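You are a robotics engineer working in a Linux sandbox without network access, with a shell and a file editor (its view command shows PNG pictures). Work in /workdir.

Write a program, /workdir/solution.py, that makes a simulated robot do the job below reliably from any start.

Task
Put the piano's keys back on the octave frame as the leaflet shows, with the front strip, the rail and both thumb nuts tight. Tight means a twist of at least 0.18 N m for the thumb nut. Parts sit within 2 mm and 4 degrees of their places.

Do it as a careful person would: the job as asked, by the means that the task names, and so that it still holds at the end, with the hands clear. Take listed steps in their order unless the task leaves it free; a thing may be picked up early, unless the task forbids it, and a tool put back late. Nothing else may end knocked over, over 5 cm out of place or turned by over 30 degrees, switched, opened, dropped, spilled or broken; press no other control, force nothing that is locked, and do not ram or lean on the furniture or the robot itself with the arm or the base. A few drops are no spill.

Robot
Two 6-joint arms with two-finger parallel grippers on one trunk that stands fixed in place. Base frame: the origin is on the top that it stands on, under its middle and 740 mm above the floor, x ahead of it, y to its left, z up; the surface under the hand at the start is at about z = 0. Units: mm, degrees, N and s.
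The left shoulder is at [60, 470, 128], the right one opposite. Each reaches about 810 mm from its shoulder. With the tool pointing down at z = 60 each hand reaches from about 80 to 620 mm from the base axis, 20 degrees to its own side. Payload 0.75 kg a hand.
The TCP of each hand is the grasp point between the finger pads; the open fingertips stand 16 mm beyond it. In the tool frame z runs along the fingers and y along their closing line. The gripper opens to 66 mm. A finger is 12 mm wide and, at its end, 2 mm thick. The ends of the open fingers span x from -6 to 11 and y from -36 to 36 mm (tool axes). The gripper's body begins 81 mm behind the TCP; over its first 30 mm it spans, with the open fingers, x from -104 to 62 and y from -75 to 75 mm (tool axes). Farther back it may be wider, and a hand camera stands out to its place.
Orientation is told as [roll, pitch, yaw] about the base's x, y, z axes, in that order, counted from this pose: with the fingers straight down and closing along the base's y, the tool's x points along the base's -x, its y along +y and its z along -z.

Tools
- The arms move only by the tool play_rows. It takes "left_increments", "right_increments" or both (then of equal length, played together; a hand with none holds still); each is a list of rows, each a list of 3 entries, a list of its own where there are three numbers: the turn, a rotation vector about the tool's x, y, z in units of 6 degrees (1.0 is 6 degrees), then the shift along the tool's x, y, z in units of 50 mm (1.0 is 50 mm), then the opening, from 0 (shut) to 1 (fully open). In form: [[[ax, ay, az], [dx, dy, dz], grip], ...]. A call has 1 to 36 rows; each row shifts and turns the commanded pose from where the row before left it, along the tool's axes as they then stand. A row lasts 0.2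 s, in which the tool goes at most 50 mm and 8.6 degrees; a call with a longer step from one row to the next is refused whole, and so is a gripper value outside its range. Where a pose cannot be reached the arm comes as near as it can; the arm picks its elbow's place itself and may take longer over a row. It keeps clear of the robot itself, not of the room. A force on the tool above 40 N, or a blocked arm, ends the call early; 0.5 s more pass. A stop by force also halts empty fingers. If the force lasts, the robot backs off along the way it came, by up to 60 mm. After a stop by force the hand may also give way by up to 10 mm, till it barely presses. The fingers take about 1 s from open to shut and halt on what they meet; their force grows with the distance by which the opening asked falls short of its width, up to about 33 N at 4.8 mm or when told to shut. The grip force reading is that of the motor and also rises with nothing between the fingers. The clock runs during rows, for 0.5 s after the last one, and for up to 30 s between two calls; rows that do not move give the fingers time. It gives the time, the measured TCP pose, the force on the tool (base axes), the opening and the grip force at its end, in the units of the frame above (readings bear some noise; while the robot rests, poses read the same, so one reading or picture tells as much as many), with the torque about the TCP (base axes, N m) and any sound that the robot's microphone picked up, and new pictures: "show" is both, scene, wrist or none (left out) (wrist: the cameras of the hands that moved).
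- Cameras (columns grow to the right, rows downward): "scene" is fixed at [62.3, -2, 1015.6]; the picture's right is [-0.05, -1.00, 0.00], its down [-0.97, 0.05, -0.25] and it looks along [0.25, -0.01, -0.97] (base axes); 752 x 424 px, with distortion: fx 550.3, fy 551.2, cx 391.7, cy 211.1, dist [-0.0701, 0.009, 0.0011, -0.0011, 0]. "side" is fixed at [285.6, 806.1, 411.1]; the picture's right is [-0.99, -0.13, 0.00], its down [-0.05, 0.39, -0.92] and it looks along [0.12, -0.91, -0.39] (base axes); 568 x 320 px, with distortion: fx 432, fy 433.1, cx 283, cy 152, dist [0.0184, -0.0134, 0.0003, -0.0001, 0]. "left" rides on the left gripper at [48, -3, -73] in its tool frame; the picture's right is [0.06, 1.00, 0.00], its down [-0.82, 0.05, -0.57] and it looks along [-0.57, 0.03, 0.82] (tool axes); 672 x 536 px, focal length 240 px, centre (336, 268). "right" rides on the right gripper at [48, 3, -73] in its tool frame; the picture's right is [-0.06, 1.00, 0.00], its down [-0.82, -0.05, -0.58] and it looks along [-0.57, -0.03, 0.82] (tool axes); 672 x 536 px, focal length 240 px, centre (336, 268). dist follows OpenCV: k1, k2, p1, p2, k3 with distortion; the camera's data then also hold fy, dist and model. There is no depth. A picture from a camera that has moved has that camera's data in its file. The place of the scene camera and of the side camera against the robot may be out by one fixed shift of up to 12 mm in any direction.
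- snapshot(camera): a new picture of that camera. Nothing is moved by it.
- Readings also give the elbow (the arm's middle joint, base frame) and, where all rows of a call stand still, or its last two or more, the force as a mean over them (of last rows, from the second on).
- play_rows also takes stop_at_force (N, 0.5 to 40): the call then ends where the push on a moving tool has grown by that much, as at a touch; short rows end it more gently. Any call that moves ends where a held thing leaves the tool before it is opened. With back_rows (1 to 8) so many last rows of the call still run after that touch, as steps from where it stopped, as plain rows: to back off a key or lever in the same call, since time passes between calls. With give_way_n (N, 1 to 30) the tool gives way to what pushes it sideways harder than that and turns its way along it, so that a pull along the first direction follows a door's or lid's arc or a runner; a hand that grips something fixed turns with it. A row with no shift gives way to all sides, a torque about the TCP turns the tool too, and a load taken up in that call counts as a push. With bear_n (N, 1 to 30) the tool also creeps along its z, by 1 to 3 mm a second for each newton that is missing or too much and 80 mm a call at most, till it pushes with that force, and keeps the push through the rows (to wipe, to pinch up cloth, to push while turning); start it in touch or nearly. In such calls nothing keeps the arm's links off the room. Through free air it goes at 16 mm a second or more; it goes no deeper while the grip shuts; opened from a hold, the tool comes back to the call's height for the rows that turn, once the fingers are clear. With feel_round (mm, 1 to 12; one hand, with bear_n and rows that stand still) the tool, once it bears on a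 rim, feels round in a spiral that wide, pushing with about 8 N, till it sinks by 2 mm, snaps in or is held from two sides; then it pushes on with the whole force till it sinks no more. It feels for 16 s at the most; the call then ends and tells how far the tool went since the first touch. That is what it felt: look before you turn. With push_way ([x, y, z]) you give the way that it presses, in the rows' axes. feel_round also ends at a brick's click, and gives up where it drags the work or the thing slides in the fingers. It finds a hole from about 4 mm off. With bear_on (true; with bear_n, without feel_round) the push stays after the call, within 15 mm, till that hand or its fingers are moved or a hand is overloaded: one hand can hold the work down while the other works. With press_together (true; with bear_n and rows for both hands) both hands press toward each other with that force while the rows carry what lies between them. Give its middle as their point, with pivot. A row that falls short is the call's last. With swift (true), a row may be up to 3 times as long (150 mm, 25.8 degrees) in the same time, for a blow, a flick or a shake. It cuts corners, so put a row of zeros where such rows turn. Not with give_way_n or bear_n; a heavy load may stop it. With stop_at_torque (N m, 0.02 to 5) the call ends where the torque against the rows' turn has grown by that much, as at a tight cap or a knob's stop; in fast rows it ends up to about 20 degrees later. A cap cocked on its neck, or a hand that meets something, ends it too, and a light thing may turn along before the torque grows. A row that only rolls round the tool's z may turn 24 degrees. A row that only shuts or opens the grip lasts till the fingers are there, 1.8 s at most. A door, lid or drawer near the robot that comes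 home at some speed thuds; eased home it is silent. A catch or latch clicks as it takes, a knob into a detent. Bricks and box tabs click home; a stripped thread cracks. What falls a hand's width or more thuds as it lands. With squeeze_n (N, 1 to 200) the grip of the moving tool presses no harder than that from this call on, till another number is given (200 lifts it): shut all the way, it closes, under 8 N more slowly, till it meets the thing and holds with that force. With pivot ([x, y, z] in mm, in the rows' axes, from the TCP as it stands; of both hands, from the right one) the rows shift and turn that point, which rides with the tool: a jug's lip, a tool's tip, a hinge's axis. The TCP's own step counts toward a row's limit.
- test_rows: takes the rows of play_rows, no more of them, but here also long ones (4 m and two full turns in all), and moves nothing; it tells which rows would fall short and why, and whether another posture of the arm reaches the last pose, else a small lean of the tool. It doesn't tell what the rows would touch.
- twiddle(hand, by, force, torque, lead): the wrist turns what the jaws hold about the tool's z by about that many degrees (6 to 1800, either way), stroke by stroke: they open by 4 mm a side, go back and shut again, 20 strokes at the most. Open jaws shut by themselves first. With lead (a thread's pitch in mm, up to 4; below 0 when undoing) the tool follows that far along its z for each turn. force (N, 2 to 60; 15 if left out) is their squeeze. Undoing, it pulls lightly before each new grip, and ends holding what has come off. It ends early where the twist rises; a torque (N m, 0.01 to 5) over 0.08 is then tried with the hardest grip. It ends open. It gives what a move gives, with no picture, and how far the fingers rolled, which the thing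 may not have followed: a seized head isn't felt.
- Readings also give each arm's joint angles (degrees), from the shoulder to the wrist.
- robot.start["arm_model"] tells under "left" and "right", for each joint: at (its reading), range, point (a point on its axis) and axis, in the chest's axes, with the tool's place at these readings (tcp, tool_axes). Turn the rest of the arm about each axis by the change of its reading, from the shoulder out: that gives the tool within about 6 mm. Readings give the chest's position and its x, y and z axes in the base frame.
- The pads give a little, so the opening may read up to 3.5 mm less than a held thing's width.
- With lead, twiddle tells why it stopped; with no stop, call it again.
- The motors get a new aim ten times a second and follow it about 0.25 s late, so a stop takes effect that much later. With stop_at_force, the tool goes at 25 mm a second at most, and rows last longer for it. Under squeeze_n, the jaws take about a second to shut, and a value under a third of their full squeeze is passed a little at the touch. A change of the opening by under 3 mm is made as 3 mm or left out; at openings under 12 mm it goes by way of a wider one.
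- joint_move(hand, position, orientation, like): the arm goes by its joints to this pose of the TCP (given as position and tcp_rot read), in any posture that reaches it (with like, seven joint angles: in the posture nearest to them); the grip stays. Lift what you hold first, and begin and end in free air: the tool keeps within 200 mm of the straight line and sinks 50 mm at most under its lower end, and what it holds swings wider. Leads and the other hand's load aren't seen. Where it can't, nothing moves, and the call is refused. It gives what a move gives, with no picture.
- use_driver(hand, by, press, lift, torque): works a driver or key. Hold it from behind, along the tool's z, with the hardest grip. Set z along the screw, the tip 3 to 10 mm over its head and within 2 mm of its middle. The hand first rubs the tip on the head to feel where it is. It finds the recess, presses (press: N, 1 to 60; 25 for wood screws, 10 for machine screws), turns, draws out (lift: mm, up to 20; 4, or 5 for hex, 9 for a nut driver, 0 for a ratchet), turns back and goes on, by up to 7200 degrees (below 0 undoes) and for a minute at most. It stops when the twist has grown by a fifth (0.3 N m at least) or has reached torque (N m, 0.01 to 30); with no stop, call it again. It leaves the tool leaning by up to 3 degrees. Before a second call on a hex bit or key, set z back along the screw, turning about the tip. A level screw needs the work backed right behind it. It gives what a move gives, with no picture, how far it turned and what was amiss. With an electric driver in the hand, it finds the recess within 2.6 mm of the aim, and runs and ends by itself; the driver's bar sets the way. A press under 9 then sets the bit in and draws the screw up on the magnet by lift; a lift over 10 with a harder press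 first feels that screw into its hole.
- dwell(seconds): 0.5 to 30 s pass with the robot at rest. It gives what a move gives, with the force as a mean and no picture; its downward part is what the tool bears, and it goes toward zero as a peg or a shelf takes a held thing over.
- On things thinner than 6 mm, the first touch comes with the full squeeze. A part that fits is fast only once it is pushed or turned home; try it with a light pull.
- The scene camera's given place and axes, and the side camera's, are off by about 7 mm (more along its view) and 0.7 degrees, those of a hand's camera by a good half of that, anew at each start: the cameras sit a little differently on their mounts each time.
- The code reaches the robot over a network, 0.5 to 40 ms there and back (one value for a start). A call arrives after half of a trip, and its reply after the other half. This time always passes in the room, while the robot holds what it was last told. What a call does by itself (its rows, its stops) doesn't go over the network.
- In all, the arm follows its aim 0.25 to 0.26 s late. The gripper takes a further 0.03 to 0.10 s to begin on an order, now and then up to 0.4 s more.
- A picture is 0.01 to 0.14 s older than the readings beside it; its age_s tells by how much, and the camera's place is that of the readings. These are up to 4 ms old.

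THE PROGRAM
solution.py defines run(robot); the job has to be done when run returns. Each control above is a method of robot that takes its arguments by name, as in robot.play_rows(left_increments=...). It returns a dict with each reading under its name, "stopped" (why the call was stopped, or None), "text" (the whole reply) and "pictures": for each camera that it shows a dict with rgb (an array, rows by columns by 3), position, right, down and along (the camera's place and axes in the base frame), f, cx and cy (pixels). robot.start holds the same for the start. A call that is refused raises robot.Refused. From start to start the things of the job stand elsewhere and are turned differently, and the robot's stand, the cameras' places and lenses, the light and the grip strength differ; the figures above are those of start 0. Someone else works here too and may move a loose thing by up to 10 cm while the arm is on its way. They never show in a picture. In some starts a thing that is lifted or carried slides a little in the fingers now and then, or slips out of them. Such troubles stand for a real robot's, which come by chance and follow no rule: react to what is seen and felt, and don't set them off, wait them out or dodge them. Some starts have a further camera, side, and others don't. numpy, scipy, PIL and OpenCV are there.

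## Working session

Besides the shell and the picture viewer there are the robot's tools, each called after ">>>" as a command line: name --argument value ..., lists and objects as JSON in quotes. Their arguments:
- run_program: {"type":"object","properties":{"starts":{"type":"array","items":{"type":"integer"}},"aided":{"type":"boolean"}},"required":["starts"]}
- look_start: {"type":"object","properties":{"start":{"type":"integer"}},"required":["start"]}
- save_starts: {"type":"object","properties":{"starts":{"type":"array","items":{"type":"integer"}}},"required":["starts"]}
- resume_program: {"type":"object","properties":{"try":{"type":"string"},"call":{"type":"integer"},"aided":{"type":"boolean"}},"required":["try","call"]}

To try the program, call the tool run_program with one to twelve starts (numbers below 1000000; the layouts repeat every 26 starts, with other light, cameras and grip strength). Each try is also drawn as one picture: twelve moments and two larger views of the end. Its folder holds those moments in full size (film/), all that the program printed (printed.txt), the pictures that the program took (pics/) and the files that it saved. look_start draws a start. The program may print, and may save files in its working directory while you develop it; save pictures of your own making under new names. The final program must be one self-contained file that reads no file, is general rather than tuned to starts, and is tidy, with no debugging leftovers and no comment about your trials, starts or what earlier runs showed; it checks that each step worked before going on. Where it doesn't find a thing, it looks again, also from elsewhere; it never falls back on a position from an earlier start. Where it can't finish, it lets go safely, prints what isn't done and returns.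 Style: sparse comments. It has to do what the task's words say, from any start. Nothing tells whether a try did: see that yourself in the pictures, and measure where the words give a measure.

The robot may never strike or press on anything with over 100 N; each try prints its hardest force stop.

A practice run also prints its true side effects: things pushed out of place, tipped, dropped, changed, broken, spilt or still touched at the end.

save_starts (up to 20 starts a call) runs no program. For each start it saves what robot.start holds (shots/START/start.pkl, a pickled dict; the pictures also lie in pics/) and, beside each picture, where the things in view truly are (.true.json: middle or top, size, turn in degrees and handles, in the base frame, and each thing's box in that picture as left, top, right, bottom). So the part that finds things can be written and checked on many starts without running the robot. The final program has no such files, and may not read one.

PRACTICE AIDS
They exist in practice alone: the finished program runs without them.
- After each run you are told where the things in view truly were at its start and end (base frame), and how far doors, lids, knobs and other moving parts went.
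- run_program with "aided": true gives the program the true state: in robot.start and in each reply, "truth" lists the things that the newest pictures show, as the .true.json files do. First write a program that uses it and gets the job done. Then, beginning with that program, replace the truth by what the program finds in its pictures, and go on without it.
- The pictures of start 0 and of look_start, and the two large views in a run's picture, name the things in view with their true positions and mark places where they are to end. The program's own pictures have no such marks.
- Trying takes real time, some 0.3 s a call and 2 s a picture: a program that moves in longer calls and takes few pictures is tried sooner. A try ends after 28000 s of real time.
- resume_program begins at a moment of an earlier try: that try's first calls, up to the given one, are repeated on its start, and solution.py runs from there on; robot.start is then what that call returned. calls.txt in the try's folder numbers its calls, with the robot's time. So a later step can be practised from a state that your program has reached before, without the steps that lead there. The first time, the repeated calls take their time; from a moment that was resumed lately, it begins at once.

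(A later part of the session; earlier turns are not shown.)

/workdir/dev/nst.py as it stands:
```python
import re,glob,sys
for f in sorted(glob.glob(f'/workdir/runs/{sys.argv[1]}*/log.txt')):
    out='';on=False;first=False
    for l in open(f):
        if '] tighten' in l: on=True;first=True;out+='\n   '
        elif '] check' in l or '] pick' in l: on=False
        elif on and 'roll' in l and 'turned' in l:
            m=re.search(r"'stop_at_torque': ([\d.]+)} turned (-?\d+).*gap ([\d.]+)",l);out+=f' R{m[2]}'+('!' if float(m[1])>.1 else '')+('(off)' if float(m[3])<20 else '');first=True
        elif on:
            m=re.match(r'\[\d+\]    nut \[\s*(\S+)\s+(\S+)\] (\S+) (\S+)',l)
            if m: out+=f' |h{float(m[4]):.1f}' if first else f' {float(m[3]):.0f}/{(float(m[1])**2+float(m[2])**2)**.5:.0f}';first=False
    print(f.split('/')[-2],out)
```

>>> run_program --starts '[558,559,560,561,562,563,564,565,566,567,568,569]'

```text
start 558: the program ran to its end; ended at 1107 s after 790 calls; force stops 0; side effects: none; picture: runs/035_start558/film.png
truly, at the start (base frame, mm): octave frame middle [298.0, -1.0, 48.0], turned -92.0 degrees; red-dot key middle [327.0, 313.0, 22.0], turned -92.0 degrees; black piano key middle [309.0, -260.0, 28.0], turned -92.0 degrees; orange-dot key middle [311.0, -162.0, 22.0], turned -92.0 degrees; black piano key middle [307.0, -302.0, 28.0], turned -92.0 degrees; yellow-dot key middle [324.0, 213.0, 22.0], turned -92.0 degrees; green-dot key middle [309.0, -212.0, 22.0], turned -92.0 degrees; black piano key middle [306.0, -344.0, 28.0], turned -92.0 degrees; blue-dot key middle [333.0, 382.0, 22.0], turned -78.0 degrees; black piano key middle [428.0, -250.0, 28.0], turned -2.0 degrees; purple-dot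 key middle [322.0, 163.0, 22.0], turned -92.0 degrees; black piano key middle [470.0, -251.0, 28.0], turned -2.0 degrees; pink-dot key middle [325.0, 263.0, 22.0], turned -92.0 degrees; front strip middle [475.0, 258.0, 25.0], turned -92.0 degrees; key rail middle [466.0, -7.0, 19.0], turned -92.0 degrees; thumb nut middle [202.0, 302.0, 21.0], turned -92.0 degrees
truly, at the end (base frame, mm): octave frame middle [287.0, -8.0, 48.0], turned -96.0 degrees; red-dot key middle [303.0, 62.0, 46.0], turned -96.0 degrees; black piano key middle [327.0, 49.0, 52.0], turned -96.0 degrees; orange-dot key middle [300.0, 37.0, 46.0], turned -96.0 degrees; black piano key middle [317.0, -47.0, 52.0], turned -96.0 degrees; yellow-dot key middle [298.0, 15.0, 46.0], turned -96.0 degrees; green-dot key middle [295.0, -9.0, 46.0], turned -96.0 degrees; black piano key middle [315.0, -73.0, 52.0], turned -96.0 degrees; blue-dot key middle [292.0, -32.0, 46.0], turned -96.0 degrees; black piano key middle [325.0, 21.0, 52.0], turned -96.0 degrees; purple-dot key middle [290.0, -55.0, 46.0], turned -96.0 degrees; black piano key middle [320.0, -20.0, 52.0], turned -96.0 degrees; pink-dot key middle [288.0, -79.0, 46.0], turned -96.0 degrees; front strip middle [184.0, 3.0, 39.0], turned -96.0 degrees; key rail middle [352.0, -14.0, 64.0], turned -96.0 degrees; thumb nut middle [342.0, -118.0, 80.0], turned 63.0 degrees
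ssssss|C pLc|D pdpLc|E pLc|F pLc|G pLc|A pLc|B pdpLc|black pdpLc|black pLLLc|black pLc|black pLc|black pLc|strip pLc|rail pLc|nut pLTc|nut pdpLTc calls 790 t 1107 real 3279

start 559: the program ran to its end; ended at 1047 s after 709 calls; force stops 0; side effects: none; picture: runs/035_start559/film.png
truly, at the start (base frame, mm): octave frame middle [266.0, 24.0, 48.0], turned -96.0 degrees; red-dot key middle [316.0, 336.0, 22.0], turned -96.0 degrees; black piano key middle [259.0, -235.0, 28.0], turned -96.0 degrees; orange-dot key middle [268.0, -137.0, 22.0], turned -96.0 degrees; black piano key middle [255.0, -276.0, 28.0], turned -96.0 degrees; yellow-dot key middle [306.0, 236.0, 22.0], turned -96.0 degrees; green-dot key middle [263.0, -187.0, 22.0], turned -96.0 degrees; black piano key middle [251.0, -318.0, 28.0], turned -96.0 degrees; blue-dot key middle [321.0, 385.0, 22.0], turned -96.0 degrees; black piano key middle [379.0, -233.0, 28.0], turned -6.0 degrees; purple-dot key middle [301.0, 186.0, 22.0], turned -96.0 degrees; black piano key middle [421.0, -237.0, 28.0], turned -6.0 degrees; pink-dot key middle [311.0, 286.0, 22.0], turned -96.0 degrees; front strip middle [460.0, 271.0, 25.0], turned -96.0 degrees; key rail middle [433.0, 7.0, 19.0], turned -96.0 degrees; thumb nut middle [190.0, 333.0, 21.0], turned -96.0 degrees
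truly, at the end (base frame, mm): octave frame middle [255.0, 19.0, 48.0], turned -100.0 degrees; red-dot key middle [275.0, 87.0, 46.0], turned -99.0 degrees; black piano key middle [298.0, 73.0, 52.0], turned -100.0 degrees; orange-dot key middle [271.0, 64.0, 46.0], turned -99.0 degrees; black piano key middle [283.0, -21.0, 52.0], turned -100.0 degrees; yellow-dot key middle [267.0, 41.0, 46.0], turned -100.0 degrees; green-dot key middle [263.0, 18.0, 46.0], turned -100.0 degrees; black piano key middle [278.0, -48.0, 52.0], turned -99.0 degrees; blue-dot key middle [259.0, -6.0, 46.0], turned -100.0 degrees; black piano key middle [293.0, 46.0, 52.0], turned -100.0 degrees; purple-dot key middle [255.0, -28.0, 46.0], turned -100.0 degrees; black piano key middle [287.0, 5.0, 52.0], turned -100.0 degrees; pink-dot key middle [251.0, -52.0, 46.0], turned -100.0 degrees; front strip middle [153.0, 36.0, 39.0], turned -100.0 degrees; key rail middle [319.0, 8.0, 64.0], turned -99.0 degrees; thumb nut middle [303.0, -95.0, 80.0], turned 52.0 degrees
ssssss|C pLc|D pdpLc|E pLc|F pLc|G pLc|A pLc|B pLc|black pdpLc|black pdpLc|black pLLc|black pL<380:the right arm ht hand): the held t>spLc|black pLc|strip pLc|rail pLc|nut pLTc|nut pdpLTc calls 709 t 1047 real 3012

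start 560: the program ran to its end; ended at 1067 s after 734 calls; force stops 0; side effects: none; picture: runs/035_start560/film.png
truly, at the start (base frame, mm): octave frame middle [299.0, -21.0, 48.0], turned -94.0 degrees; red-dot key middle [339.0, 292.0, 22.0], turned -94.0 degrees; black piano key middle [301.0, -280.0, 28.0], turned -94.0 degrees; orange-dot key middle [306.0, -182.0, 22.0], turned -94.0 degrees; black piano key middle [298.0, -322.0, 28.0], turned -94.0 degrees; yellow-dot key middle [332.0, 192.0, 22.0], turned -94.0 degrees; green-dot key middle [303.0, -232.0, 22.0], turned -94.0 degrees; black piano key middle [295.0, -364.0, 28.0], turned -94.0 degrees; blue-dot key middle [342.0, 342.0, 22.0], turned -94.0 degrees; black piano key middle [420.0, -274.0, 28.0], turned -4.0 degrees; purple-dot key middle [328.0, 142.0, 22.0], turned -94.0 degrees; black piano key middle [462.0, -277.0, 28.0], turned -4.0 degrees; pink-dot key middle [335.0, 242.0, 22.0], turned -94.0 degrees; front strip middle [485.0, 232.0, 25.0], turned -94.0 degrees; key rail middle [467.0, -32.0, 19.0], turned -94.0 degrees; thumb nut middle [213.0, 286.0, 21.0], turned -94.0 degrees
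truly, at the end (base frame, mm): octave frame middle [300.0, -20.0, 48.0], turned -93.0 degrees; red-dot key middle [312.0, 50.0, 46.0], turned -93.0 degrees; black piano key middle [337.0, 39.0, 52.0], turned -94.0 degrees; orange-dot key middle [311.0, 27.0, 46.0], turned -93.0 degrees; black piano key middle [332.0, -57.0, 52.0], turned -93.0 degrees; yellow-dot key middle [309.0, 3.0, 46.0], turned -93.0 degrees; green-dot key middle [308.0, -20.0, 46.0], turned -93.0 degrees; black piano key middle [330.0, -84.0, 52.0], turned -93.0 degrees; blue-dot key middle [307.0, -43.0, 46.0], turned -93.0 degrees; black piano key middle [336.0, 11.0, 52.0], turned -93.0 degrees; purple-dot key middle [305.0, -67.0, 46.0], turned -93.0 degrees; black piano key middle [333.0, -30.0, 52.0], turned -93.0 degrees; pink-dot key middle [303.0, -91.0, 46.0], turned -93.0 degrees; front strip middle [197.0, -14.0, 39.0], turned -93.0 degrees; key rail middle [365.0, -23.0, 64.0], turned -93.0 degrees; thumb nut middle [360.0, -127.0, 80.0], turned 119.0 degrees
ssssss|C pLc|D pLc|E pLc|F pLc|G pLc|A pdpLc|B pdpLc|black pdpLc|black pLc|black pLc|black pLc|black pLc|strip pLc|rail pLc|nut pLTc|nut pdp<616:it is not where it was>pLTc calls 734 t 1067 real 3030

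start 561: the program ran to its end; ended at 1046 s after 710 calls; force stops 0; side effects: none; picture: runs/035_start561/film.png
truly, at the start (base frame, mm): octave frame middle [300.0, 20.0, 48.0], turned -89.0 degrees; red-dot key middle [312.0, 336.0, 22.0], turned -89.0 degrees; black piano key middle [324.0, -237.0, 28.0], turned -89.0 degrees; orange-dot key middle [321.0, -139.0, 22.0], turned -89.0 degrees; black piano key middle [324.0, -279.0, 28.0], turned -89.0 degrees; yellow-dot key middle [314.0, 236.0, 22.0], turned -89.0 degrees; green-dot key middle [322.0, -189.0, 22.0], turned -89.0 degrees; black piano key middle [325.0, -321.0, 28.0], turned -89.0 degrees; blue-dot key middle [311.0, 386.0, 22.0], turned -89.0 degrees; black piano key middle [442.0, -221.0, 28.0], turned 1.0 degrees; purple-dot key middle [315.0, 186.0, 22.0], turned -89.0 degrees; black piano key middle [484.0, -220.0, 28.0], turned 1.0 degrees; pink-dot key middle [313.0, 286.0, 22.0], turned -89.0 degrees; front strip middle [463.0, 288.0, 25.0], turned -89.0 degrees; key rail middle [468.0, 24.0, 19.0], turned -89.0 degrees; thumb nut middle [177.0, 324.0, 21.0], turned 68.0 degrees
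truly, at the end (base frame, mm): octave frame middle [295.0, 18.0, 48.0], turned -90.0 degrees; red-dot key middle [304.0, 88.0, 46.0], turned -90.0 degrees; black piano key middle [329.0, 79.0, 52.0], turned -90.0 degrees; orange-dot key middle [304.0, 65.0, 46.0], turned -91.0 degrees; black piano key middle [329.0, -18.0, 52.0], turned -90.0 degrees; yellow-dot key middle [304.0, 42.0, 46.0], turned -90.0 degrees; green-dot key middle [304.0, 18.0, 46.0], turned -90.0 degrees; black piano key middle [329.0, -44.0, 52.0], turned -90.0 degrees; blue-dot key middle [303.0, -6.0, 46.0], turned -90.0 degrees; black piano key middle [329.0, 50.0, 52.0], turned -90.0 degrees; purple-dot key middle [303.0, -29.0, 46.0], turned -90.0 degrees; black piano key middle [330.0, 10.0, 52.0], turned -90.0 degrees; pink-dot key middle [302.0, -53.0, 46.0], turned -90.0 degrees; front strip middle [193.0, 19.0, 39.0], turned -90.0 degrees; key rail middle [362.0, 18.0, 64.0], turned -91.0 degrees; thumb nut middle [361.0, -87.0, 80.0], turned 135.0 degrees
ssssss|C pLc|D pdpLc|E pLc|F pLc|G pLc|A pLc|B pdpLc|black pdpLc|black pd<319:the right arm ht hand): the held t>spdpLc|black pLc|black pLc|black pLc|strip pLc|rail pLc|nut pLTc|nut pdpLTc calls 710 t 1046 real 2934

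start 562: the program ran to its end; ended at 1648 s after 917 calls; force stops 1, the hardest at 47 N; side effects: none; picture: runs/035_start562/film.png
truly, at the start (base frame, mm): octave frame middle [279.0, 58.0, 48.0], turned -95.0 degrees; red-dot key middle [325.0, 371.0, 22.0], turned -95.0 degrees; black piano key middle [275.0, -200.0, 28.0], turned -95.0 degrees; orange-dot key middle [283.0, -103.0, 22.0], turned -95.0 degrees; black piano key middle [271.0, -242.0, 28.0], turned -95.0 degrees; yellow-dot key middle [316.0, 271.0, 22.0], turned -95.0 degrees; green-dot key middle [278.0, -152.0, 22.0], turned -95.0 degrees; black piano key middle [268.0, -284.0, 28.0], turned -95.0 degrees; blue-dot key middle [329.0, 420.0, 22.0], turned -95.0 degrees; black piano key middle [395.0, -197.0, 28.0], turned -5.0 degrees; purple-dot key middle [311.0, 221.0, 22.0], turned -95.0 degrees; black piano key middle [437.0, -200.0, 28.0], turned -5.0 degrees; pink-dot key middle [320.0, 321.0, 22.0], turned -95.0 degrees; front strip middle [470.0, 308.0, 25.0], turned -95.0 degrees; key rail middle [446.0, 44.0, 19.0], turned -95.0 degrees; thumb nut middle [199.0, 367.0, 21.0], turned -95.0 degrees
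truly, at the end (base frame, mm): octave frame middle [277.0, 56.0, 48.0], turned -96.0 degrees; red-dot key middle [294.0, 126.0, 46.0], turned -96.0 degrees; black piano key middle [318.0, 113.0, 52.0], turned -96.0 degrees; orange-dot key middle [291.0, 102.0, 46.0], turned -96.0 degrees; black piano key middle [308.0, 18.0, 52.0], turned -96.0 degrees; yellow-dot key middle [288.0, 78.0, 46.0], turned -96.0 degrees; green-dot key middle [285.0, 55.0, 46.0], turned -96.0 degrees; black piano key middle [304.0, -9.0, 52.0], turned -96.0 degrees; blue-dot key middle [283.0, 32.0, 46.0], turned -96.0 degrees; black piano key middle [315.0, 85.0, 52.0], turned -96.0 degrees; purple-dot key middle [280.0, 9.0, 46.0], turned -97.0 degrees; black piano key middle [310.0, 44.0, 52.0], turned -96.0 degrees; pink-dot key middle [278.0, -15.0, 46.0], turned -96.0 degrees; front strip middle [175.0, 68.0, 39.0], turned -97.0 degrees; key rail middle [344.0, 49.0, 64.0], turned -97.0 degrees; thumb nut middle [331.0, -55.0, 80.0], turned 54.0 degrees
ssssss|C ssssspLc|D ssssspdssssspLc|E ssssssssEpLc|F ssssspdssssspLc|G sEp<264:the left arm s hand): the force on>p<266:it is not where it was>sEssssspLc|A pLc|B pLc|black pdpLc|black pdpLc|black pdpLc|black pLc|black pLc|strip pLc|rail pLc|nut pLTc|nut pdpLTc calls 917 t 1648 real 4051

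start 563: the program ran to its end; ended at 1030 s after 716 calls; force stops 0; side effects: none; picture: runs/035_start563/film.png
truly, at the start (base frame, mm): octave frame middle [287.0, -19.0, 48.0], turned -89.0 degrees; red-dot key middle [300.0, 296.0, 22.0], turned -89.0 degrees; black piano key middle [311.0, -277.0, 28.0], turned -89.0 degrees; orange-dot key middle [308.0, -179.0, 22.0], turned -89.0 degrees; black piano key middle [311.0, -319.0, 28.0], turned -89.0 degrees; yellow-dot key middle [302.0, 196.0, 22.0], turned -89.0 degrees; green-dot key middle [309.0, -229.0, 22.0], turned -89.0 degrees; black piano key middle [312.0, -361.0, 28.0], turned -89.0 degrees; blue-dot key middle [300.0, 346.0, 22.0], turned -89.0 degrees; black piano key middle [429.0, -261.0, 28.0], turned 1.0 degrees; purple-dot key middle [303.0, 146.0, 22.0], turned -89.0 degrees; black piano key middle [471.0, -260.0, 28.0], turned 1.0 degrees; pink-dot key middle [301.0, 246.0, 22.0], turned -89.0 degrees; front strip middle [468.0, 247.0, 25.0], turned 92.0 degrees; key rail middle [455.0, -16.0, 19.0], turned -89.0 degrees; thumb nut middle [176.0, 279.0, 21.0], turned -89.0 degrees
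truly, at the end (base frame, mm): octave frame middle [277.0, -25.0, 48.0], turned -93.0 degrees; red-dot key middle [288.0, 45.0, 46.0], turned -93.0 degrees; black piano key middle [314.0, 35.0, 52.0], turned -93.0 degrees; orange-dot key middle [287.0, 22.0, 46.0], turned -93.0 degrees; black piano key middle [309.0, -62.0, 52.0], turned -92.0 degrees; yellow-dot key middle [285.0, -2.0, 46.0], turned -93.0 degrees; green-dot key middle [285.0, -26.0, 46.0], turned -92.0 degrees; black piano key middle [307.0, -89.0, 52.0], turned -93.0 degrees; blue-dot key middle [284.0, -49.0, 46.0], turned -93.0 degrees; black piano key middle [312.0, 7.0, 52.0], turned -93.0 degrees; purple-dot key middle [283.0, -72.0, 46.0], turned -93.0 degrees; black piano key middle [310.0, -35.0, 52.0], turned -93.0 degrees; pink-dot key middle [281.0, -95.0, 46.0], turned -93.0 degrees; front strip middle [174.0, -20.0, 39.0], turned 87.0 degrees; key rail middle [343.0, -28.0, 64.0], turned -93.0 degrees; thumb nut middle [338.0, -132.0, 80.0], turned -166.0 degrees
ssssss|C p<23:it is not where it was>pLc|D pLc|E pLc|F pLc|G pLc|A pdpLc|B pdpLc|black pLc|black pLLc|black pLc|black pLc|black pL<411:the right arm ht hand): the held t>spLc|strip pLc|rail pLc|nut pLTc|nut pdpLTc calls 716 t 1030 real 3007

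start 564: the program ran to its end; ended at 1061 s after 720 calls; force stops 0; side effects: none; picture: runs/035_start564/film.png
truly, at the start (base frame, mm): octave frame middle [299.0, -22.0, 48.0], turned -93.0 degrees; red-dot key middle [336.0, 291.0, 22.0], turned -93.0 degrees; black piano key middle [303.0, -281.0, 28.0], turned -93.0 degrees; orange-dot key middle [308.0, -183.0, 22.0], turned -93.0 degrees; black piano key middle [301.0, -323.0, 28.0], turned -93.0 degrees; yellow-dot key middle [330.0, 191.0, 22.0], turned -93.0 degrees; green-dot key middle [305.0, -233.0, 22.0], turned -93.0 degrees; black piano key middle [298.0, -365.0, 28.0], turned -93.0 degrees; blue-dot key middle [338.0, 341.0, 22.0], turned -93.0 degrees; black piano key middle [423.0, -274.0, 28.0], turned -3.0 degrees; purple-dot key middle [327.0, 141.0, 22.0], turned -93.0 degrees; black piano key middle [465.0, -276.0, 28.0], turned -3.0 degrees; pink-dot key middle [333.0, 241.0, 22.0], turned -93.0 degrees; front strip middle [482.0, 232.0, 25.0], turned -93.0 degrees; key rail middle [467.0, -32.0, 19.0], turned -93.0 degrees; thumb nut middle [191.0, 284.0, 21.0], turned 172.0 degrees
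truly, at the end (base frame, mm): octave frame middle [286.0, -29.0, 48.0], turned -98.0 degrees; red-dot key middle [303.0, 40.0, 46.0], turned -98.0 degrees; black piano key middle [328.0, 27.0, 52.0], turned -98.0 degrees; orange-dot key middle [301.0, 16.0, 46.0], turned -98.0 degrees; black piano key middle [315.0, -69.0, 52.0], turned -98.0 degrees; yellow-dot key middle [297.0, -7.0, 46.0], turned -98.0 degrees; green-dot key middle [294.0, -30.0, 46.0], turned -98.0 degrees; black piano key middle [311.0, -95.0, 52.0], turned -98.0 degrees; blue-dot key middle [290.0, -53.0, 46.0], turned -98.0 degrees; black piano key middle [324.0, -2.0, 52.0], turned -98.0 degrees; purple-dot key middle [288.0, -77.0, 46.0], turned -98.0 degrees; black piano key middle [319.0, -42.0, 52.0], turned -98.0 degrees; pink-dot key middle [285.0, -100.0, 46.0], turned -98.0 degrees; front strip middle [184.0, -15.0, 39.0], turned -98.0 degrees; key rail middle [351.0, -38.0, 64.0], turned -98.0 degrees; thumb nut middle [337.0, -141.0, 80.0], turned -41.0 degrees
ssssss|C pLc|D pLc|E pLc|F pLc|G pLc|A pdpLc|B pdpLc|black pdpLc|black pLc|black pLc|black pLLc|black pLLc|strip pLc|rail pLc|nut pLTc|nut pdpLTc calls 720 t 1061 real 3236

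start 565: the program ran to its end; ended at 1150 s after 755 calls; force stops 0; side effects: none; picture: runs/035_start565/film.png
truly, at the start (base frame, mm): octave frame middle [293.0, 87.0, 48.0], turned -93.0 degrees; red-dot key middle [329.0, 401.0, 22.0], turned -93.0 degrees; black piano key middle [297.0, -171.0, 28.0], turned -93.0 degrees; orange-dot key middle [302.0, -74.0, 22.0], turned -93.0 degrees; black piano key middle [294.0, -213.0, 28.0], turned -93.0 degrees; yellow-dot key middle [324.0, 301.0, 22.0], turned -93.0 degrees; green-dot key middle [299.0, -123.0, 22.0], turned -93.0 degrees; black piano key middle [292.0, -255.0, 28.0], turned -93.0 degrees; blue-dot key middle [332.0, 451.0, 22.0], turned -93.0 degrees; black piano key middle [416.0, -164.0, 28.0], turned -3.0 degrees; purple-dot key middle [321.0, 251.0, 22.0], turned -93.0 degrees; black piano key middle [458.0, -167.0, 28.0], turned -3.0 degrees; pink-dot key middle [327.0, 351.0, 22.0], turned -93.0 degrees; front strip middle [476.0, 342.0, 25.0], turned -93.0 degrees; key rail middle [461.0, 77.0, 19.0], turned -93.0 degrees; thumb nut middle [204.0, 393.0, 21.0], turned -93.0 degrees
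truly, at the end (base frame, mm): octave frame middle [292.0, 87.0, 48.0], turned -93.0 degrees; red-dot key middle [304.0, 157.0, 46.0], turned -93.0 degrees; black piano key middle [329.0, 147.0, 52.0], turned -93.0 degrees; orange-dot key middle [303.0, 134.0, 46.0], turned -93.0 degrees; black piano key middle [324.0, 50.0, 52.0], turned -93.0 degrees; yellow-dot key middle [302.0, 110.0, 46.0], turned -93.0 degrees; green-dot key middle [300.0, 87.0, 46.0], turned -93.0 degrees; black piano key middle [323.0, 24.0, 52.0], turned -93.0 degrees; blue-dot key middle [299.0, 63.0, 46.0], turned -93.0 degrees; black piano key middle [328.0, 118.0, 52.0], turned -93.0 degrees; purple-dot key middle [298.0, 40.0, 46.0], turned -93.0 degrees; black piano key middle [325.0, 77.0, 52.0], turned -94.0 degrees; pink-dot key middle [296.0, 17.0, 46.0], turned -93.0 degrees; front strip middle [189.0, 93.0, 39.0], turned -93.0 degrees; key rail middle [358.0, 84.0, 64.0], turned -93.0 degrees; thumb nut middle [352.0, -20.0, 80.0], turned 120.0 degrees
ssssss|C pLc|D pdpLc|E pLc|F pdpLc|G pLc|A pLc|B pLc|black pdpLc|black pdpLc|black pdpLc|black pdpLc|black pLc|strip pLc|rail pLc|nut pLTc|nut pdpLTc calls 755 t 1150 real 3180

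start 566: the program ran to its end; ended at 1002 s after 704 calls; force stops 0; side effects: none; picture: runs/035_start566/film.png
truly, at the start (base frame, mm): octave frame middle [297.0, 0.0, 48.0], turned -91.0 degrees; red-dot key middle [322.0, 315.0, 22.0], turned -91.0 degrees; black piano key middle [311.0, -258.0, 28.0], turned -91.0 degrees; orange-dot key middle [312.0, -160.0, 22.0], turned -91.0 degrees; black piano key middle [310.0, -300.0, 28.0], turned -91.0 degrees; yellow-dot key middle [320.0, 215.0, 22.0], turned -91.0 degrees; green-dot key middle [311.0, -210.0, 22.0], turned -91.0 degrees; black piano key middle [309.0, -342.0, 28.0], turned -91.0 degrees; blue-dot key middle [323.0, 365.0, 22.0], turned -91.0 degrees; black piano key middle [430.0, -247.0, 28.0], turned -1.0 degrees; purple-dot key middle [319.0, 165.0, 22.0], turned -91.0 degrees; black piano key middle [472.0, -247.0, 28.0], turned -1.0 degrees; pink-dot key middle [321.0, 265.0, 22.0], turned -91.0 degrees; front strip middle [471.0, 262.0, 25.0], turned -91.0 degrees; key rail middle [465.0, -3.0, 19.0], turned -91.0 degrees; thumb nut middle [197.0, 303.0, 21.0], turned -91.0 degrees
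truly, at the end (base frame, mm): octave frame middle [289.0, 1.0, 48.0], turned -91.0 degrees; red-dot key middle [298.0, 72.0, 46.0], turned -91.0 degrees; black piano key middle [324.0, 62.0, 52.0], turned -91.0 degrees; orange-dot key middle [298.0, 49.0, 46.0], turned -91.0 degrees; black piano key middle [322.0, -34.0, 52.0], turned -91.0 degrees; yellow-dot key middle [297.0, 25.0, 46.0], turned -91.0 degrees; green-dot key middle [297.0, 1.0, 46.0], turned -91.0 degrees; black piano key middle [322.0, -61.0, 52.0], turned -91.0 degrees; blue-dot key middle [296.0, -22.0, 46.0], turned -91.0 degrees; black piano key middle [324.0, 34.0, 52.0], turned -91.0 degrees; purple-dot key middle [296.0, -45.0, 46.0], turned -91.0 degrees; black piano key middle [323.0, -8.0, 52.0], turned -91.0 degrees; pink-dot key middle [296.0, -69.0, 46.0], turned -91.0 degrees; front strip middle [186.0, 3.0, 39.0], turned -91.0 degrees; key rail middle [355.0, 0.0, 64.0], turned -91.0 degrees; thumb nut middle [353.0, -104.0, 80.0], turned 58.0 degrees
ssssss|C pLc|D pLc|E pLc|F pLc|G pLc|A pLc|B pdpLc|black pdpLc|black pLc|black pLLc|black pLc|black pLc|strip pLc|rail p<456:the fingers do not get round it>pLc|nut pLTc|nut pdpLTc calls 704 t 1002 real 2890

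start 567: the program ran to its end; ended at 1138 s after 756 calls; force stops 0; side effects: none; picture: runs/035_start567/film.png
truly, at the start (base frame, mm): octave frame middle [310.0, -21.0, 48.0], turned -88.0 degrees; red-dot key middle [318.0, 294.0, 22.0], turned -88.0 degrees; black piano key middle [338.0, -279.0, 28.0], turned -88.0 degrees; orange-dot key middle [334.0, -181.0, 22.0], turned -88.0 degrees; black piano key middle [340.0, -321.0, 28.0], turned -88.0 degrees; yellow-dot key middle [321.0, 194.0, 22.0], turned -88.0 degrees; green-dot key middle [336.0, -231.0, 22.0], turned -88.0 degrees; black piano key middle [341.0, -363.0, 28.0], turned -88.0 degrees; blue-dot key middle [316.0, 344.0, 22.0], turned -88.0 degrees; black piano key middle [457.0, -260.0, 28.0], turned 2.0 degrees; purple-dot key middle [323.0, 144.0, 22.0], turned -88.0 degrees; black piano key middle [499.0, -259.0, 28.0], turned 2.0 degrees; pink-dot key middle [319.0, 244.0, 22.0], turned -88.0 degrees; front strip middle [469.0, 249.0, 25.0], turned -88.0 degrees; key rail middle [478.0, -16.0, 19.0], turned -88.0 degrees; thumb nut middle [193.0, 275.0, 21.0], turned -88.0 degrees
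truly, at the end (base frame, mm): octave frame middle [303.0, -26.0, 48.0], turned -91.0 degrees; red-dot key middle [312.0, 44.0, 46.0], turned -91.0 degrees; black piano key middle [337.0, 34.0, 52.0], turned -91.0 degrees; orange-dot key middle [312.0, 21.0, 46.0], turned -91.0 degrees; black piano key middle [337.0, -62.0, 52.0], turned -91.0 degrees; yellow-dot key middle [311.0, -2.0, 46.0], turned -91.0 degrees; green-dot key middle [311.0, -27.0, 46.0], turned -91.0 degrees; black piano key middle [335.0, -89.0, 52.0], turned -91.0 degrees; blue-dot key middle [311.0, -50.0, 46.0], turned -91.0 degrees; black piano key middle [338.0, 6.0, 52.0], turned -91.0 degrees; purple-dot key middle [311.0, -73.0, 46.0], turned -91.0 degrees; black piano key middle [337.0, -35.0, 52.0], turned -91.0 degrees; pink-dot key middle [310.0, -96.0, 46.0], turned -91.0 degrees; front strip middle [200.0, -25.0, 39.0], turned -91.0 degrees; key rail middle [369.0, -27.0, 64.0], turned -91.0 degrees; thumb nut middle [367.0, -131.0, 80.0], turned 72.0 degrees
ssssss|C pLc|D pLc|E pLc|F pLc|G pdpLc|A pdpLc|B pdpLc|black pdpLc|black pLc|black pLLc|black pLc|black pLLc|strip pLc|rail pLc|nut pLTc|nut pdpLTc calls 756 t 1138 real 3321

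start 568: the program ran to its end; ended at 1255 s after 892 calls; force stops 0; side effects: none; picture: runs/035_start568/film.png
truly, at the start (base frame, mm): octave frame middle [293.0, -4.0, 48.0], turned -88.0 degrees; red-dot key middle [300.0, 312.0, 22.0], turned -88.0 degrees; black piano key middle [321.0, -261.0, 28.0], turned -88.0 degrees; orange-dot key middle [316.0, -163.0, 22.0], turned -88.0 degrees; black piano key middle [322.0, -303.0, 28.0], turned -88.0 degrees; yellow-dot key middle [303.0, 212.0, 22.0], turned -88.0 degrees; green-dot key middle [318.0, -213.0, 22.0], turned -88.0 degrees; black piano key middle [324.0, -345.0, 28.0], turned -88.0 degrees; blue-dot key middle [298.0, 362.0, 22.0], turned -88.0 degrees; black piano key middle [439.0, -243.0, 28.0], turned 2.0 degrees; purple-dot key middle [305.0, 162.0, 22.0], turned -88.0 degrees; black piano key middle [481.0, -241.0, 28.0], turned 2.0 degrees; pink-dot key middle [301.0, 262.0, 22.0], turned -88.0 degrees; front strip middle [451.0, 267.0, 25.0], turned -88.0 degrees; key rail middle [461.0, 2.0, 19.0], turned -88.0 degrees; thumb nut middle [175.0, 292.0, 21.0], turned -88.0 degrees
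truly, at the end (base frame, mm): octave frame middle [292.0, -5.0, 48.0], turned -90.0 degrees; red-dot key middle [300.0, 65.0, 46.0], turned -90.0 degrees; black piano key middle [325.0, 28.0, 52.0], turned -90.0 degrees; orange-dot key middle [299.0, 42.0, 46.0], turned -90.0 degrees; black piano key middle [325.0, -40.0, 52.0], turned -90.0 degrees; yellow-dot key middle [300.0, 19.0, 46.0], turned -90.0 degrees; green-dot key middle [300.0, -5.0, 46.0], turned -90.0 degrees; black piano key middle [325.0, -67.0, 52.0], turned -90.0 degrees; blue-dot key middle [300.0, -29.0, 46.0], turned -90.0 degrees; black piano key middle [325.0, 56.0, 52.0], turned -90.0 degrees; purple-dot key middle [299.0, -52.0, 46.0], turned -90.0 degrees; black piano key middle [326.0, -14.0, 52.0], turned -90.0 degrees; pink-dot key middle [300.0, -75.0, 46.0], turned -90.0 degrees; front strip middle [188.0, -6.0, 39.0], turned -90.0 degrees; key rail middle [358.0, -6.0, 64.0], turned -90.0 degrees; thumb nut middle [358.0, -109.0, 80.0], turned 13.0 degrees
ssssss|C pLc|D pLc|E pLc|F pL<133:the right arm ht hand): the held t>spLc|G pLc|A pLc|B pdpLc|black pd<281:the right arm ht hand): the held t>spdpLLc|black pLc|black pLc|black pLc|black pLc|strip pLc|rail pLc|nut pLTc|nut pdpLTc calls 892 t 1255 real 3785

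start 569: the program ran to its end; ended at 1042 s after 695 calls; force stops 0; side effects: none; picture: runs/035_start569/film.png
truly, at the start (base frame, mm): octave frame middle [303.0, -12.0, 48.0], turned -91.0 degrees; red-dot key middle [328.0, 302.0, 22.0], turned -91.0 degrees; black piano key middle [317.0, -271.0, 28.0], turned -91.0 degrees; orange-dot key middle [318.0, -173.0, 22.0], turned -91.0 degrees; black piano key middle [316.0, -313.0, 28.0], turned -91.0 degrees; yellow-dot key middle [326.0, 202.0, 22.0], turned -91.0 degrees; green-dot key middle [317.0, -223.0, 22.0], turned -91.0 degrees; black piano key middle [315.0, -355.0, 28.0], turned -91.0 degrees; blue-dot key middle [329.0, 352.0, 22.0], turned -91.0 degrees; black piano key middle [436.0, -259.0, 28.0], turned -1.0 degrees; purple-dot key middle [325.0, 152.0, 22.0], turned -91.0 degrees; black piano key middle [478.0, -260.0, 28.0], turned -1.0 degrees; pink-dot key middle [327.0, 252.0, 22.0], turned -91.0 degrees; front strip middle [477.0, 249.0, 25.0], turned -91.0 degrees; key rail middle [471.0, -16.0, 19.0], turned -91.0 degrees; thumb nut middle [203.0, 290.0, 21.0], turned -91.0 degrees
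truly, at the end (base frame, mm): octave frame middle [299.0, -15.0, 48.0], turned -92.0 degrees; red-dot key middle [311.0, 55.0, 46.0], turned -92.0 degrees; black piano key middle [335.0, 45.0, 52.0], turned -92.0 degrees; orange-dot key middle [310.0, 32.0, 46.0], turned -92.0 degrees; black piano key middle [331.0, -52.0, 52.0], turned -93.0 degrees; yellow-dot key middle [308.0, 8.0, 46.0], turned -93.0 degrees; green-dot key middle [307.0, -15.0, 46.0], turned -93.0 degrees; black piano key middle [330.0, -79.0, 52.0], turned -92.0 degrees; blue-dot key middle [306.0, -39.0, 46.0], turned -93.0 degrees; black piano key middle [334.0, 17.0, 52.0], turned -92.0 degrees; purple-dot key middle [305.0, -62.0, 46.0], turned -92.0 degrees; black piano key middle [332.0, -24.0, 52.0], turned -93.0 degrees; pink-dot key middle [304.0, -86.0, 46.0], turned -93.0 degrees; front strip middle [196.0, -10.0, 39.0], turned -92.0 degrees; key rail middle [364.0, -18.0, 64.0], turned -92.0 degrees; thumb nut middle [361.0, -121.0, 80.0], turned 8.0 degrees
ssssss|C pLc|D pLc|E pLc|F pLc|G pLc|A pdpLc|B pdpLc|black pdpLc|black pLc|black pLc|black pLc|black pLc|strip pLc|rail pLc|nut p<478:it is not where it was>spLTc|nut pdpLTc calls 695 t 1042 real 3130
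```

```bash
cd /workdir && grep -a "FALLEN\|      m0\|TROUBLE\|install\|!!" runs/035_start562/log.txt | head -40 | cut -c1-200; grep -a "install" runs/035_start568/log.txt | awk '{printf "%s%s ", $1,$3}'; echo; python dev/nst.py 035 | cut -c1-250
```

```text
[18] install C  t=43
[56] install D  t=104
[123] install E  t=230
[125] FALLEN E 1 -> None 12s
[125]       m0.48 sh0.41 ex0.04 n1223 E [ 246.4 -106.5   71.8] roll 138 pitch -1 yaw -5
[125]       m0.85 sh0.41 ex0.00 n1237 E [ 275.2 -105.2   61.7] roll -139 pitch 1 yaw 175
[127] FALLEN E 1 -> None 11s
[127]       m0.99 sh0.74 ex0.63 n1081 E [322.6 320.2  20.0] roll -3 pitch -0 yaw -6
[127]       m0.99 sh0.76 ex0.65 n928 E [324.3 324.5  14.4] roll -2 pitch -2 yaw -7
[130] FALLEN E 1 -> None 11s
[130]       m0.43 sh0.59 ex0.37 n648 E [496.7   8.0  73.6] roll 39 pitch 1 yaw -89
[130]       m0.44 sh0.59 ex0.37 n575 E [506.5   7.5  61.1] roll 39 pitch 0 yaw -89
[130]       m0.44 sh0.44 ex0.23 n745 E [510.1  27.8  60.2] roll 15 pitch 1 yaw -88
[133] FALLEN E 1 -> None 13s
[133]       m0.93 sh0.45 ex0.01 n112 E [288.3 108.5  43.7] roll -1 pitch -2 yaw -6
[133]       m0.72 sh0.39 ex-0.04 n17 E [295.5 108.6  30.9] roll -0 pitch -0 yaw -4
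[133]       m0.69 sh0.60 ex-0.01 n436 E [310.1 219.7  25.5] roll 1 pitch 2 yaw -4
[136] FALLEN E 1 -> None 14s
[136]       m0.39 sh0.65 ex-0.09 n614 E [ 271.2 -140.2   32.6] roll -9 pitch -1 yaw -0
[136]       m0.55 sh0.57 ex-0.15 n291 E [ 363.3 -219.9   35.8] roll -178 pitch 1 yaw -105
[136]       m0.57 sh0.54 ex-0.18 n311 E [ 355.3 -218.4   45.7] roll -179 pitch 1 yaw -105
[139] FALLEN E 1 -> None 13s
[139]       m0.71 sh0.48 ex0.15 n1709 E [296.4 157.8  52.7] roll -166 pitch 1 yaw 175
[139]       m0.56 sh0.46 ex0.11 n1593 E [224.3 165.7  66.7] roll 161 pitch -1 yaw -5
[139]       m0.41 sh0.46 ex0.14 n1573 E [307.2 169.8  67.5] roll -161 pitch 1 yaw 175
[142] FALLEN E 1 -> None 13s
[142]       m0.43 sh0.62 ex-0.14 n1999 E [ 267.5 -158.6   36.0] roll -5 pitch -0 yaw -1
[142]       m0.17 sh0.22 ex-0.60 n1393 E [ 270.7 -166.6   37.6] roll -48 pitch 1 yaw 180
[142]       m0.49 sh0.60 ex-0.23 n1395 E [ 264.7 -156.9   45.8] roll 42 pitch 0 yaw -3
[145] FALLEN E 1 -> E [316.2 268.4  25.0] roll -0 pitch 1 yaw -6 11s
[145]       m0.98 sh0.56 ex0.43 n657 E [316.2 268.4  25.0] roll -0 pitch 1 yaw -6
[145]       m0.98 sh0.56 ex0.43 n656 E [316.3 269.0  23.7] roll -1 pitch 1 yaw -6
[145]       m0.99 sh0.56 ex0.43 n648 E [316.2 269.8  21.8] roll -1 pitch 1 yaw -6
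[151] FALLEN E 3 -> E [316.5 269.8  22.3] roll -0 pitch 0 yaw -6 13s
[176] install F  t=410
[247] install G  t=540
[249] FALLEN G 1 -> G [290.0 101.5  41.9] roll 0 pitch -0 yaw -6 12s
[249]       m0.95 sh0.60 ex0.18 n99 G [290.0 101.5  41.9] roll 0 pitch -0 yaw -6
[255] FALLEN G 3 -> G [283.7  59.3  45.7] roll -0 pitch 0 yaw -6 16s
[255]       m0.91 sh0.47 ex0.20 n267 G [283.7  59.3  45.7] roll -0 pitch 0 yaw -6
[18]C [48]D [84]E [124]F [165]G [199]A [228]B [272]black [354]black [384]black [413]black [448]black [485]strip [515]rail [546]nut [692]nut 
035_start558 
    |h5.5 2/1 R320 |h4.9 1/2 R319 |h4.3 1/1 R320 |h3.7 0/1 R319 |h2.7 -0/1 R319 |h2.3 2/2 R319 |h1.2 0/1 R281 |h0.4 -0/1 R17! R2!
    |h5.5 1/2 -0/1 R319 |h4.9 0/4 -2/3 -2/0 R319 |h3.9 1/3 -1/2 -2/1 R319 |h3.3 1/4 -2/2 R319 |h2.4 -1/3 -3/1 -3/2 -3/2 1/1 R319 |h1.7 -0/3 -1/2 R319 |h1.2 -1/4 -2/1 R300 |h0.2 1/6 -0/2 -1/1 R33! R3!
035_start559 
    |h5.9 -0/2 -2/2 R319 |h6.1 1/2 R319 |h5.1 1/0 R319 |h4.2 -1/2 R319 |h3.4 1/1 R319 |h2.6 -0/2 -1/1 R320 |h1.8 1/1 R295 |h1.1 2/1 R5! R28!
    |h6.1 -0/1 R320 |h5.2 2/1 R319 |h4.3 -1/2 -2/2 R319 |h3.3 0/2 R319 |h2.4 1/1 R319 |h1.6 1/1 R319 |h0.7 0/3 -3/2 -3/1 -3/2 -2/1 R264 |h0.2 2/1 R8! R2!
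035_start560 
    |h5.8 1/1 R319 |h5.1 0/1 R319 |h4.4 1/2 R319 |h3.7 0/1 R319 |h2.9 0/1 R320 |h1.9 1/1 R319 |h0.8 -0/1 R293 |h0.7 0/3 -1/1 R26! R1!
    |h4.9 -0/4 -1/2 -2/2 R320 |h4.7 -1/3 -1/0 R319 |h4.0 1/4 -2/1 R319 |h3.1 -1/2 -1/2 R319 |h2.3 1/3 -2/0 R319 |h1.4 -0/3 -2/1 R319 |h0.6 -0/3 -1/1 R286 |h-0.4 2/3 -2/1 R24! R2!
035_start561 
    |h5.9 1/1 R319 |h5.8 2/2 R319 |h4.9 1/1 R319 |h4.1 1/2 R319 |h3.2 -1/0 R319 |h2.6 2/1 R319 |h1.8 -0/1 R289 |h0.7 -0/1 R19! R2!
    |h5.8 1/2 R319 |h4.9 -1/2 R319 |h4.1 0/2 -1/2 -2/1 R319 |h3.2 -1/3 -3/2 -2/2 -2/2 R320 |h2.4 -1/2 -1/1 R319 |h1.5 1/1 R319 |h0.7 -1/0 R277 |h-0.1 1/2 R9! R2!
035_start562 
    |h5.9 1/1 R319 |h5.3 -0/1 R319 |h4.7 1/1 R319 |h3.7 -1/2 R319 |h2.8 1/1 R319 |h2.0 1/1 R319 |h1.1 -1/1 R263 |h0.1 -2/5 -2/1 R39! R2!
    |h6.5 3/3 -3/1 -4/2 1/0 R319 |h5.5 1/3 -3/1 -3/3 -3/2 -2/1 R319 |h4.6 1/3 -2/2 R319 |h3.6 2/3 -0/1 R319 |h2.8 -0/4 -2/2 R319 |h1.9 0/3 -2/1 R320 |h1.0 2/4 -1/1 R272 |h0.1 1/7 -1/2 R4! R30! |h-0.1 -1/3 -2/1 R7 |h0.1 1/4 -1/1 R8! R29!(off) |h0.1 3/
035_start563 
    |h6.0 2/1 R319 |h5.3 0/1 R319 |h4.5 -1/1 R319 |h3.7 -0/1 R319 |h2.8 1/0 R319 |h1.9 1/1 R319 |h1.0 -1/1 R277 |h0.2 -1/2 R11! R2!
    |h5.9 1/3 -2/1 R320 |h5.1 0/3 -2/2 R319 |h4.2 -1/3 -2/3 -3/0 -3/1 -2/2 R319 |h3.2 -0/2 -1/3 -1/1 R319 |h2.4 1/2 -2/2 R319 |h1.4 -1/4 -2/1 R319 |h0.6 1/3 -0/1 R301 |h-0.2 1/2 -0/2 R6! R2!
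035_start564 
    |h5.9 1/1 R319 |h5.7 1/0 R319 |h4.7 -1/1 R319 |h4.0 -2/1 R319 |h3.3 1/0 R319 |h2.3 2/1 R319 |h1.3 1/1 R288 |h0.5 1/1 R24! R2!
    |h6.2 -0/2 -2/2 R319 |h5.3 1/1 R319 |h4.4 0/1 R319 |h3.4 -1/2 R319 |h2.7 -1/2 R319 |h1.7 -0/1 R319 |h0.9 -2/2 R305 |h0.1 1/3 -1/1 R7! R1!
035_start565 
    |h5.8 -0/1 R319 |h5.0 -0/2 R320 |h4.2 0/1 R319 |h3.4 -0/0 R319 |h2.7 -0/2 -2/1 R319 |h1.8 -0/1 R319 |h1.1 1/2 R262 |h0.3 2/2 R9! R1!
    |h6.4 -1/1 R319 |h5.9 3/1 -1/1 R319 |h4.9 1/3 -1/1 R319 |h3.9 -2/2 R319 |h2.9 2/3 -1/2 R319 |h2.0 0/3 -1/1 R319 |h1.1 -2/3 -4/3 -4/2 -3/1 1/0 R286 |h0.3 1/4 -1/1 R24! R2!
035_start566 
    |h5.7 2/1 R319 |h6.1 1/1 R319 |h5.6 1/1 R319 |h4.8 0/1 R319 |h4.2 0/1 R319 |h3.4 0/0 R319 |h2.6 -0/1 R319 |h1.3 2/2 R238 |h0.6 -0/1 R15! R2!
    |h6.0 1/1 R319 |h5.4 1/2 R320 |h4.7 2/3 -1/2 R319 |h3.9 -1/2 -1/1 R319 |h3.2 1/3 0/2 R319 |h2.3 0/3 -1/2 R320 |h1.4 -1/4 -2/2 -2/0 R314 |h0.3 0/4 -1/2 R3! R1!
035_start567 
    |h6.5 0/0 R320 |h5.8 -0/1 R319 |h5.0 -1/1 R319 |h4.3 0/0 R319 |h3.2 1/1 R319 |h2.3 0/1 R319 |h1.6 1/1 R271 |h0.9 -1/3 -1/1 R9! R3!
    |h6.6 1/3 -2/1 R320 |h5.8 0/1 R319 |h5.0 2/3 -0/2 -2/0 R319 |h4.1 -1/2 -1/2 R319 |h3.3 0/1 R319 |h2.3 0/3 -1/2 R319 |h1.5 1/2 -1/0 R286 |h0.6 -1/2 -2/3 -2/3 -2/2 R23! R2!
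035_start568 
    |h6.2 1/2 -0/1 R319 |h5.7 1/1 R319 |h4.8 0/1 R320 |h3.9 0/0 R319 |h3.0 1/1 R319 |h2.3 0/0 R319 |h1.3 1/1 R296 |h0.8 -1/3 -2/3 -2/1 R32! R30! |h0.2 -0/2 -2/2 -3/2 -2/1 R81 |h0.4 -1/1 R48! |h0.2 1/1 R83(off) |h0.0 -2/8 -2/3 -2/2 -2/2 R37! R1!
    |h5.8 1/4 -1/2 R319 |h4.8 0/6 -0/2 R319 |h4.1 -0/3 -1/2 R319 |h3.8 1/3 -1/0 R319 |h2.7 1/3 -0/2 R319 |h1.9 -0/3 -4/1 -4/2 -3/2 -0/1 R319 |h1.1 0/4 -1/0 R301 |h0.3 1/3 -1/3 -2/0 R47! |h-0.3 0/4 -2/2 R7 |h0.2 -2/3 -2/2 R2! R29! |h-0.2 1/4 -0/2 R6 |
035_start569 
    |h5.3 2/2 -1/1 R319 |h5.0 1/0 R319 |h4.4 -1/0 R319 |h3.7 -0/0 R319 |h2.9 1/1 R319 |h1.8 -1/0 R319 |h1.0 -0/0 R258 |h-0.0 -1/1 R5! R2!
    |h5.0 0/3 -1/2 R319 |h4.5 1/1 R319 |h3.9 1/2 -1/1 R319 |h3.0 -1/1 R319 |h2.3 1/2 R319 |h1.3 -1/3 -2/3 -3/1 -3/1 -1/2 R319 |h0.6 1/2 -1/2 R304 |h-0.1 1/2 -2/3 -2/2 R5! R2!
```

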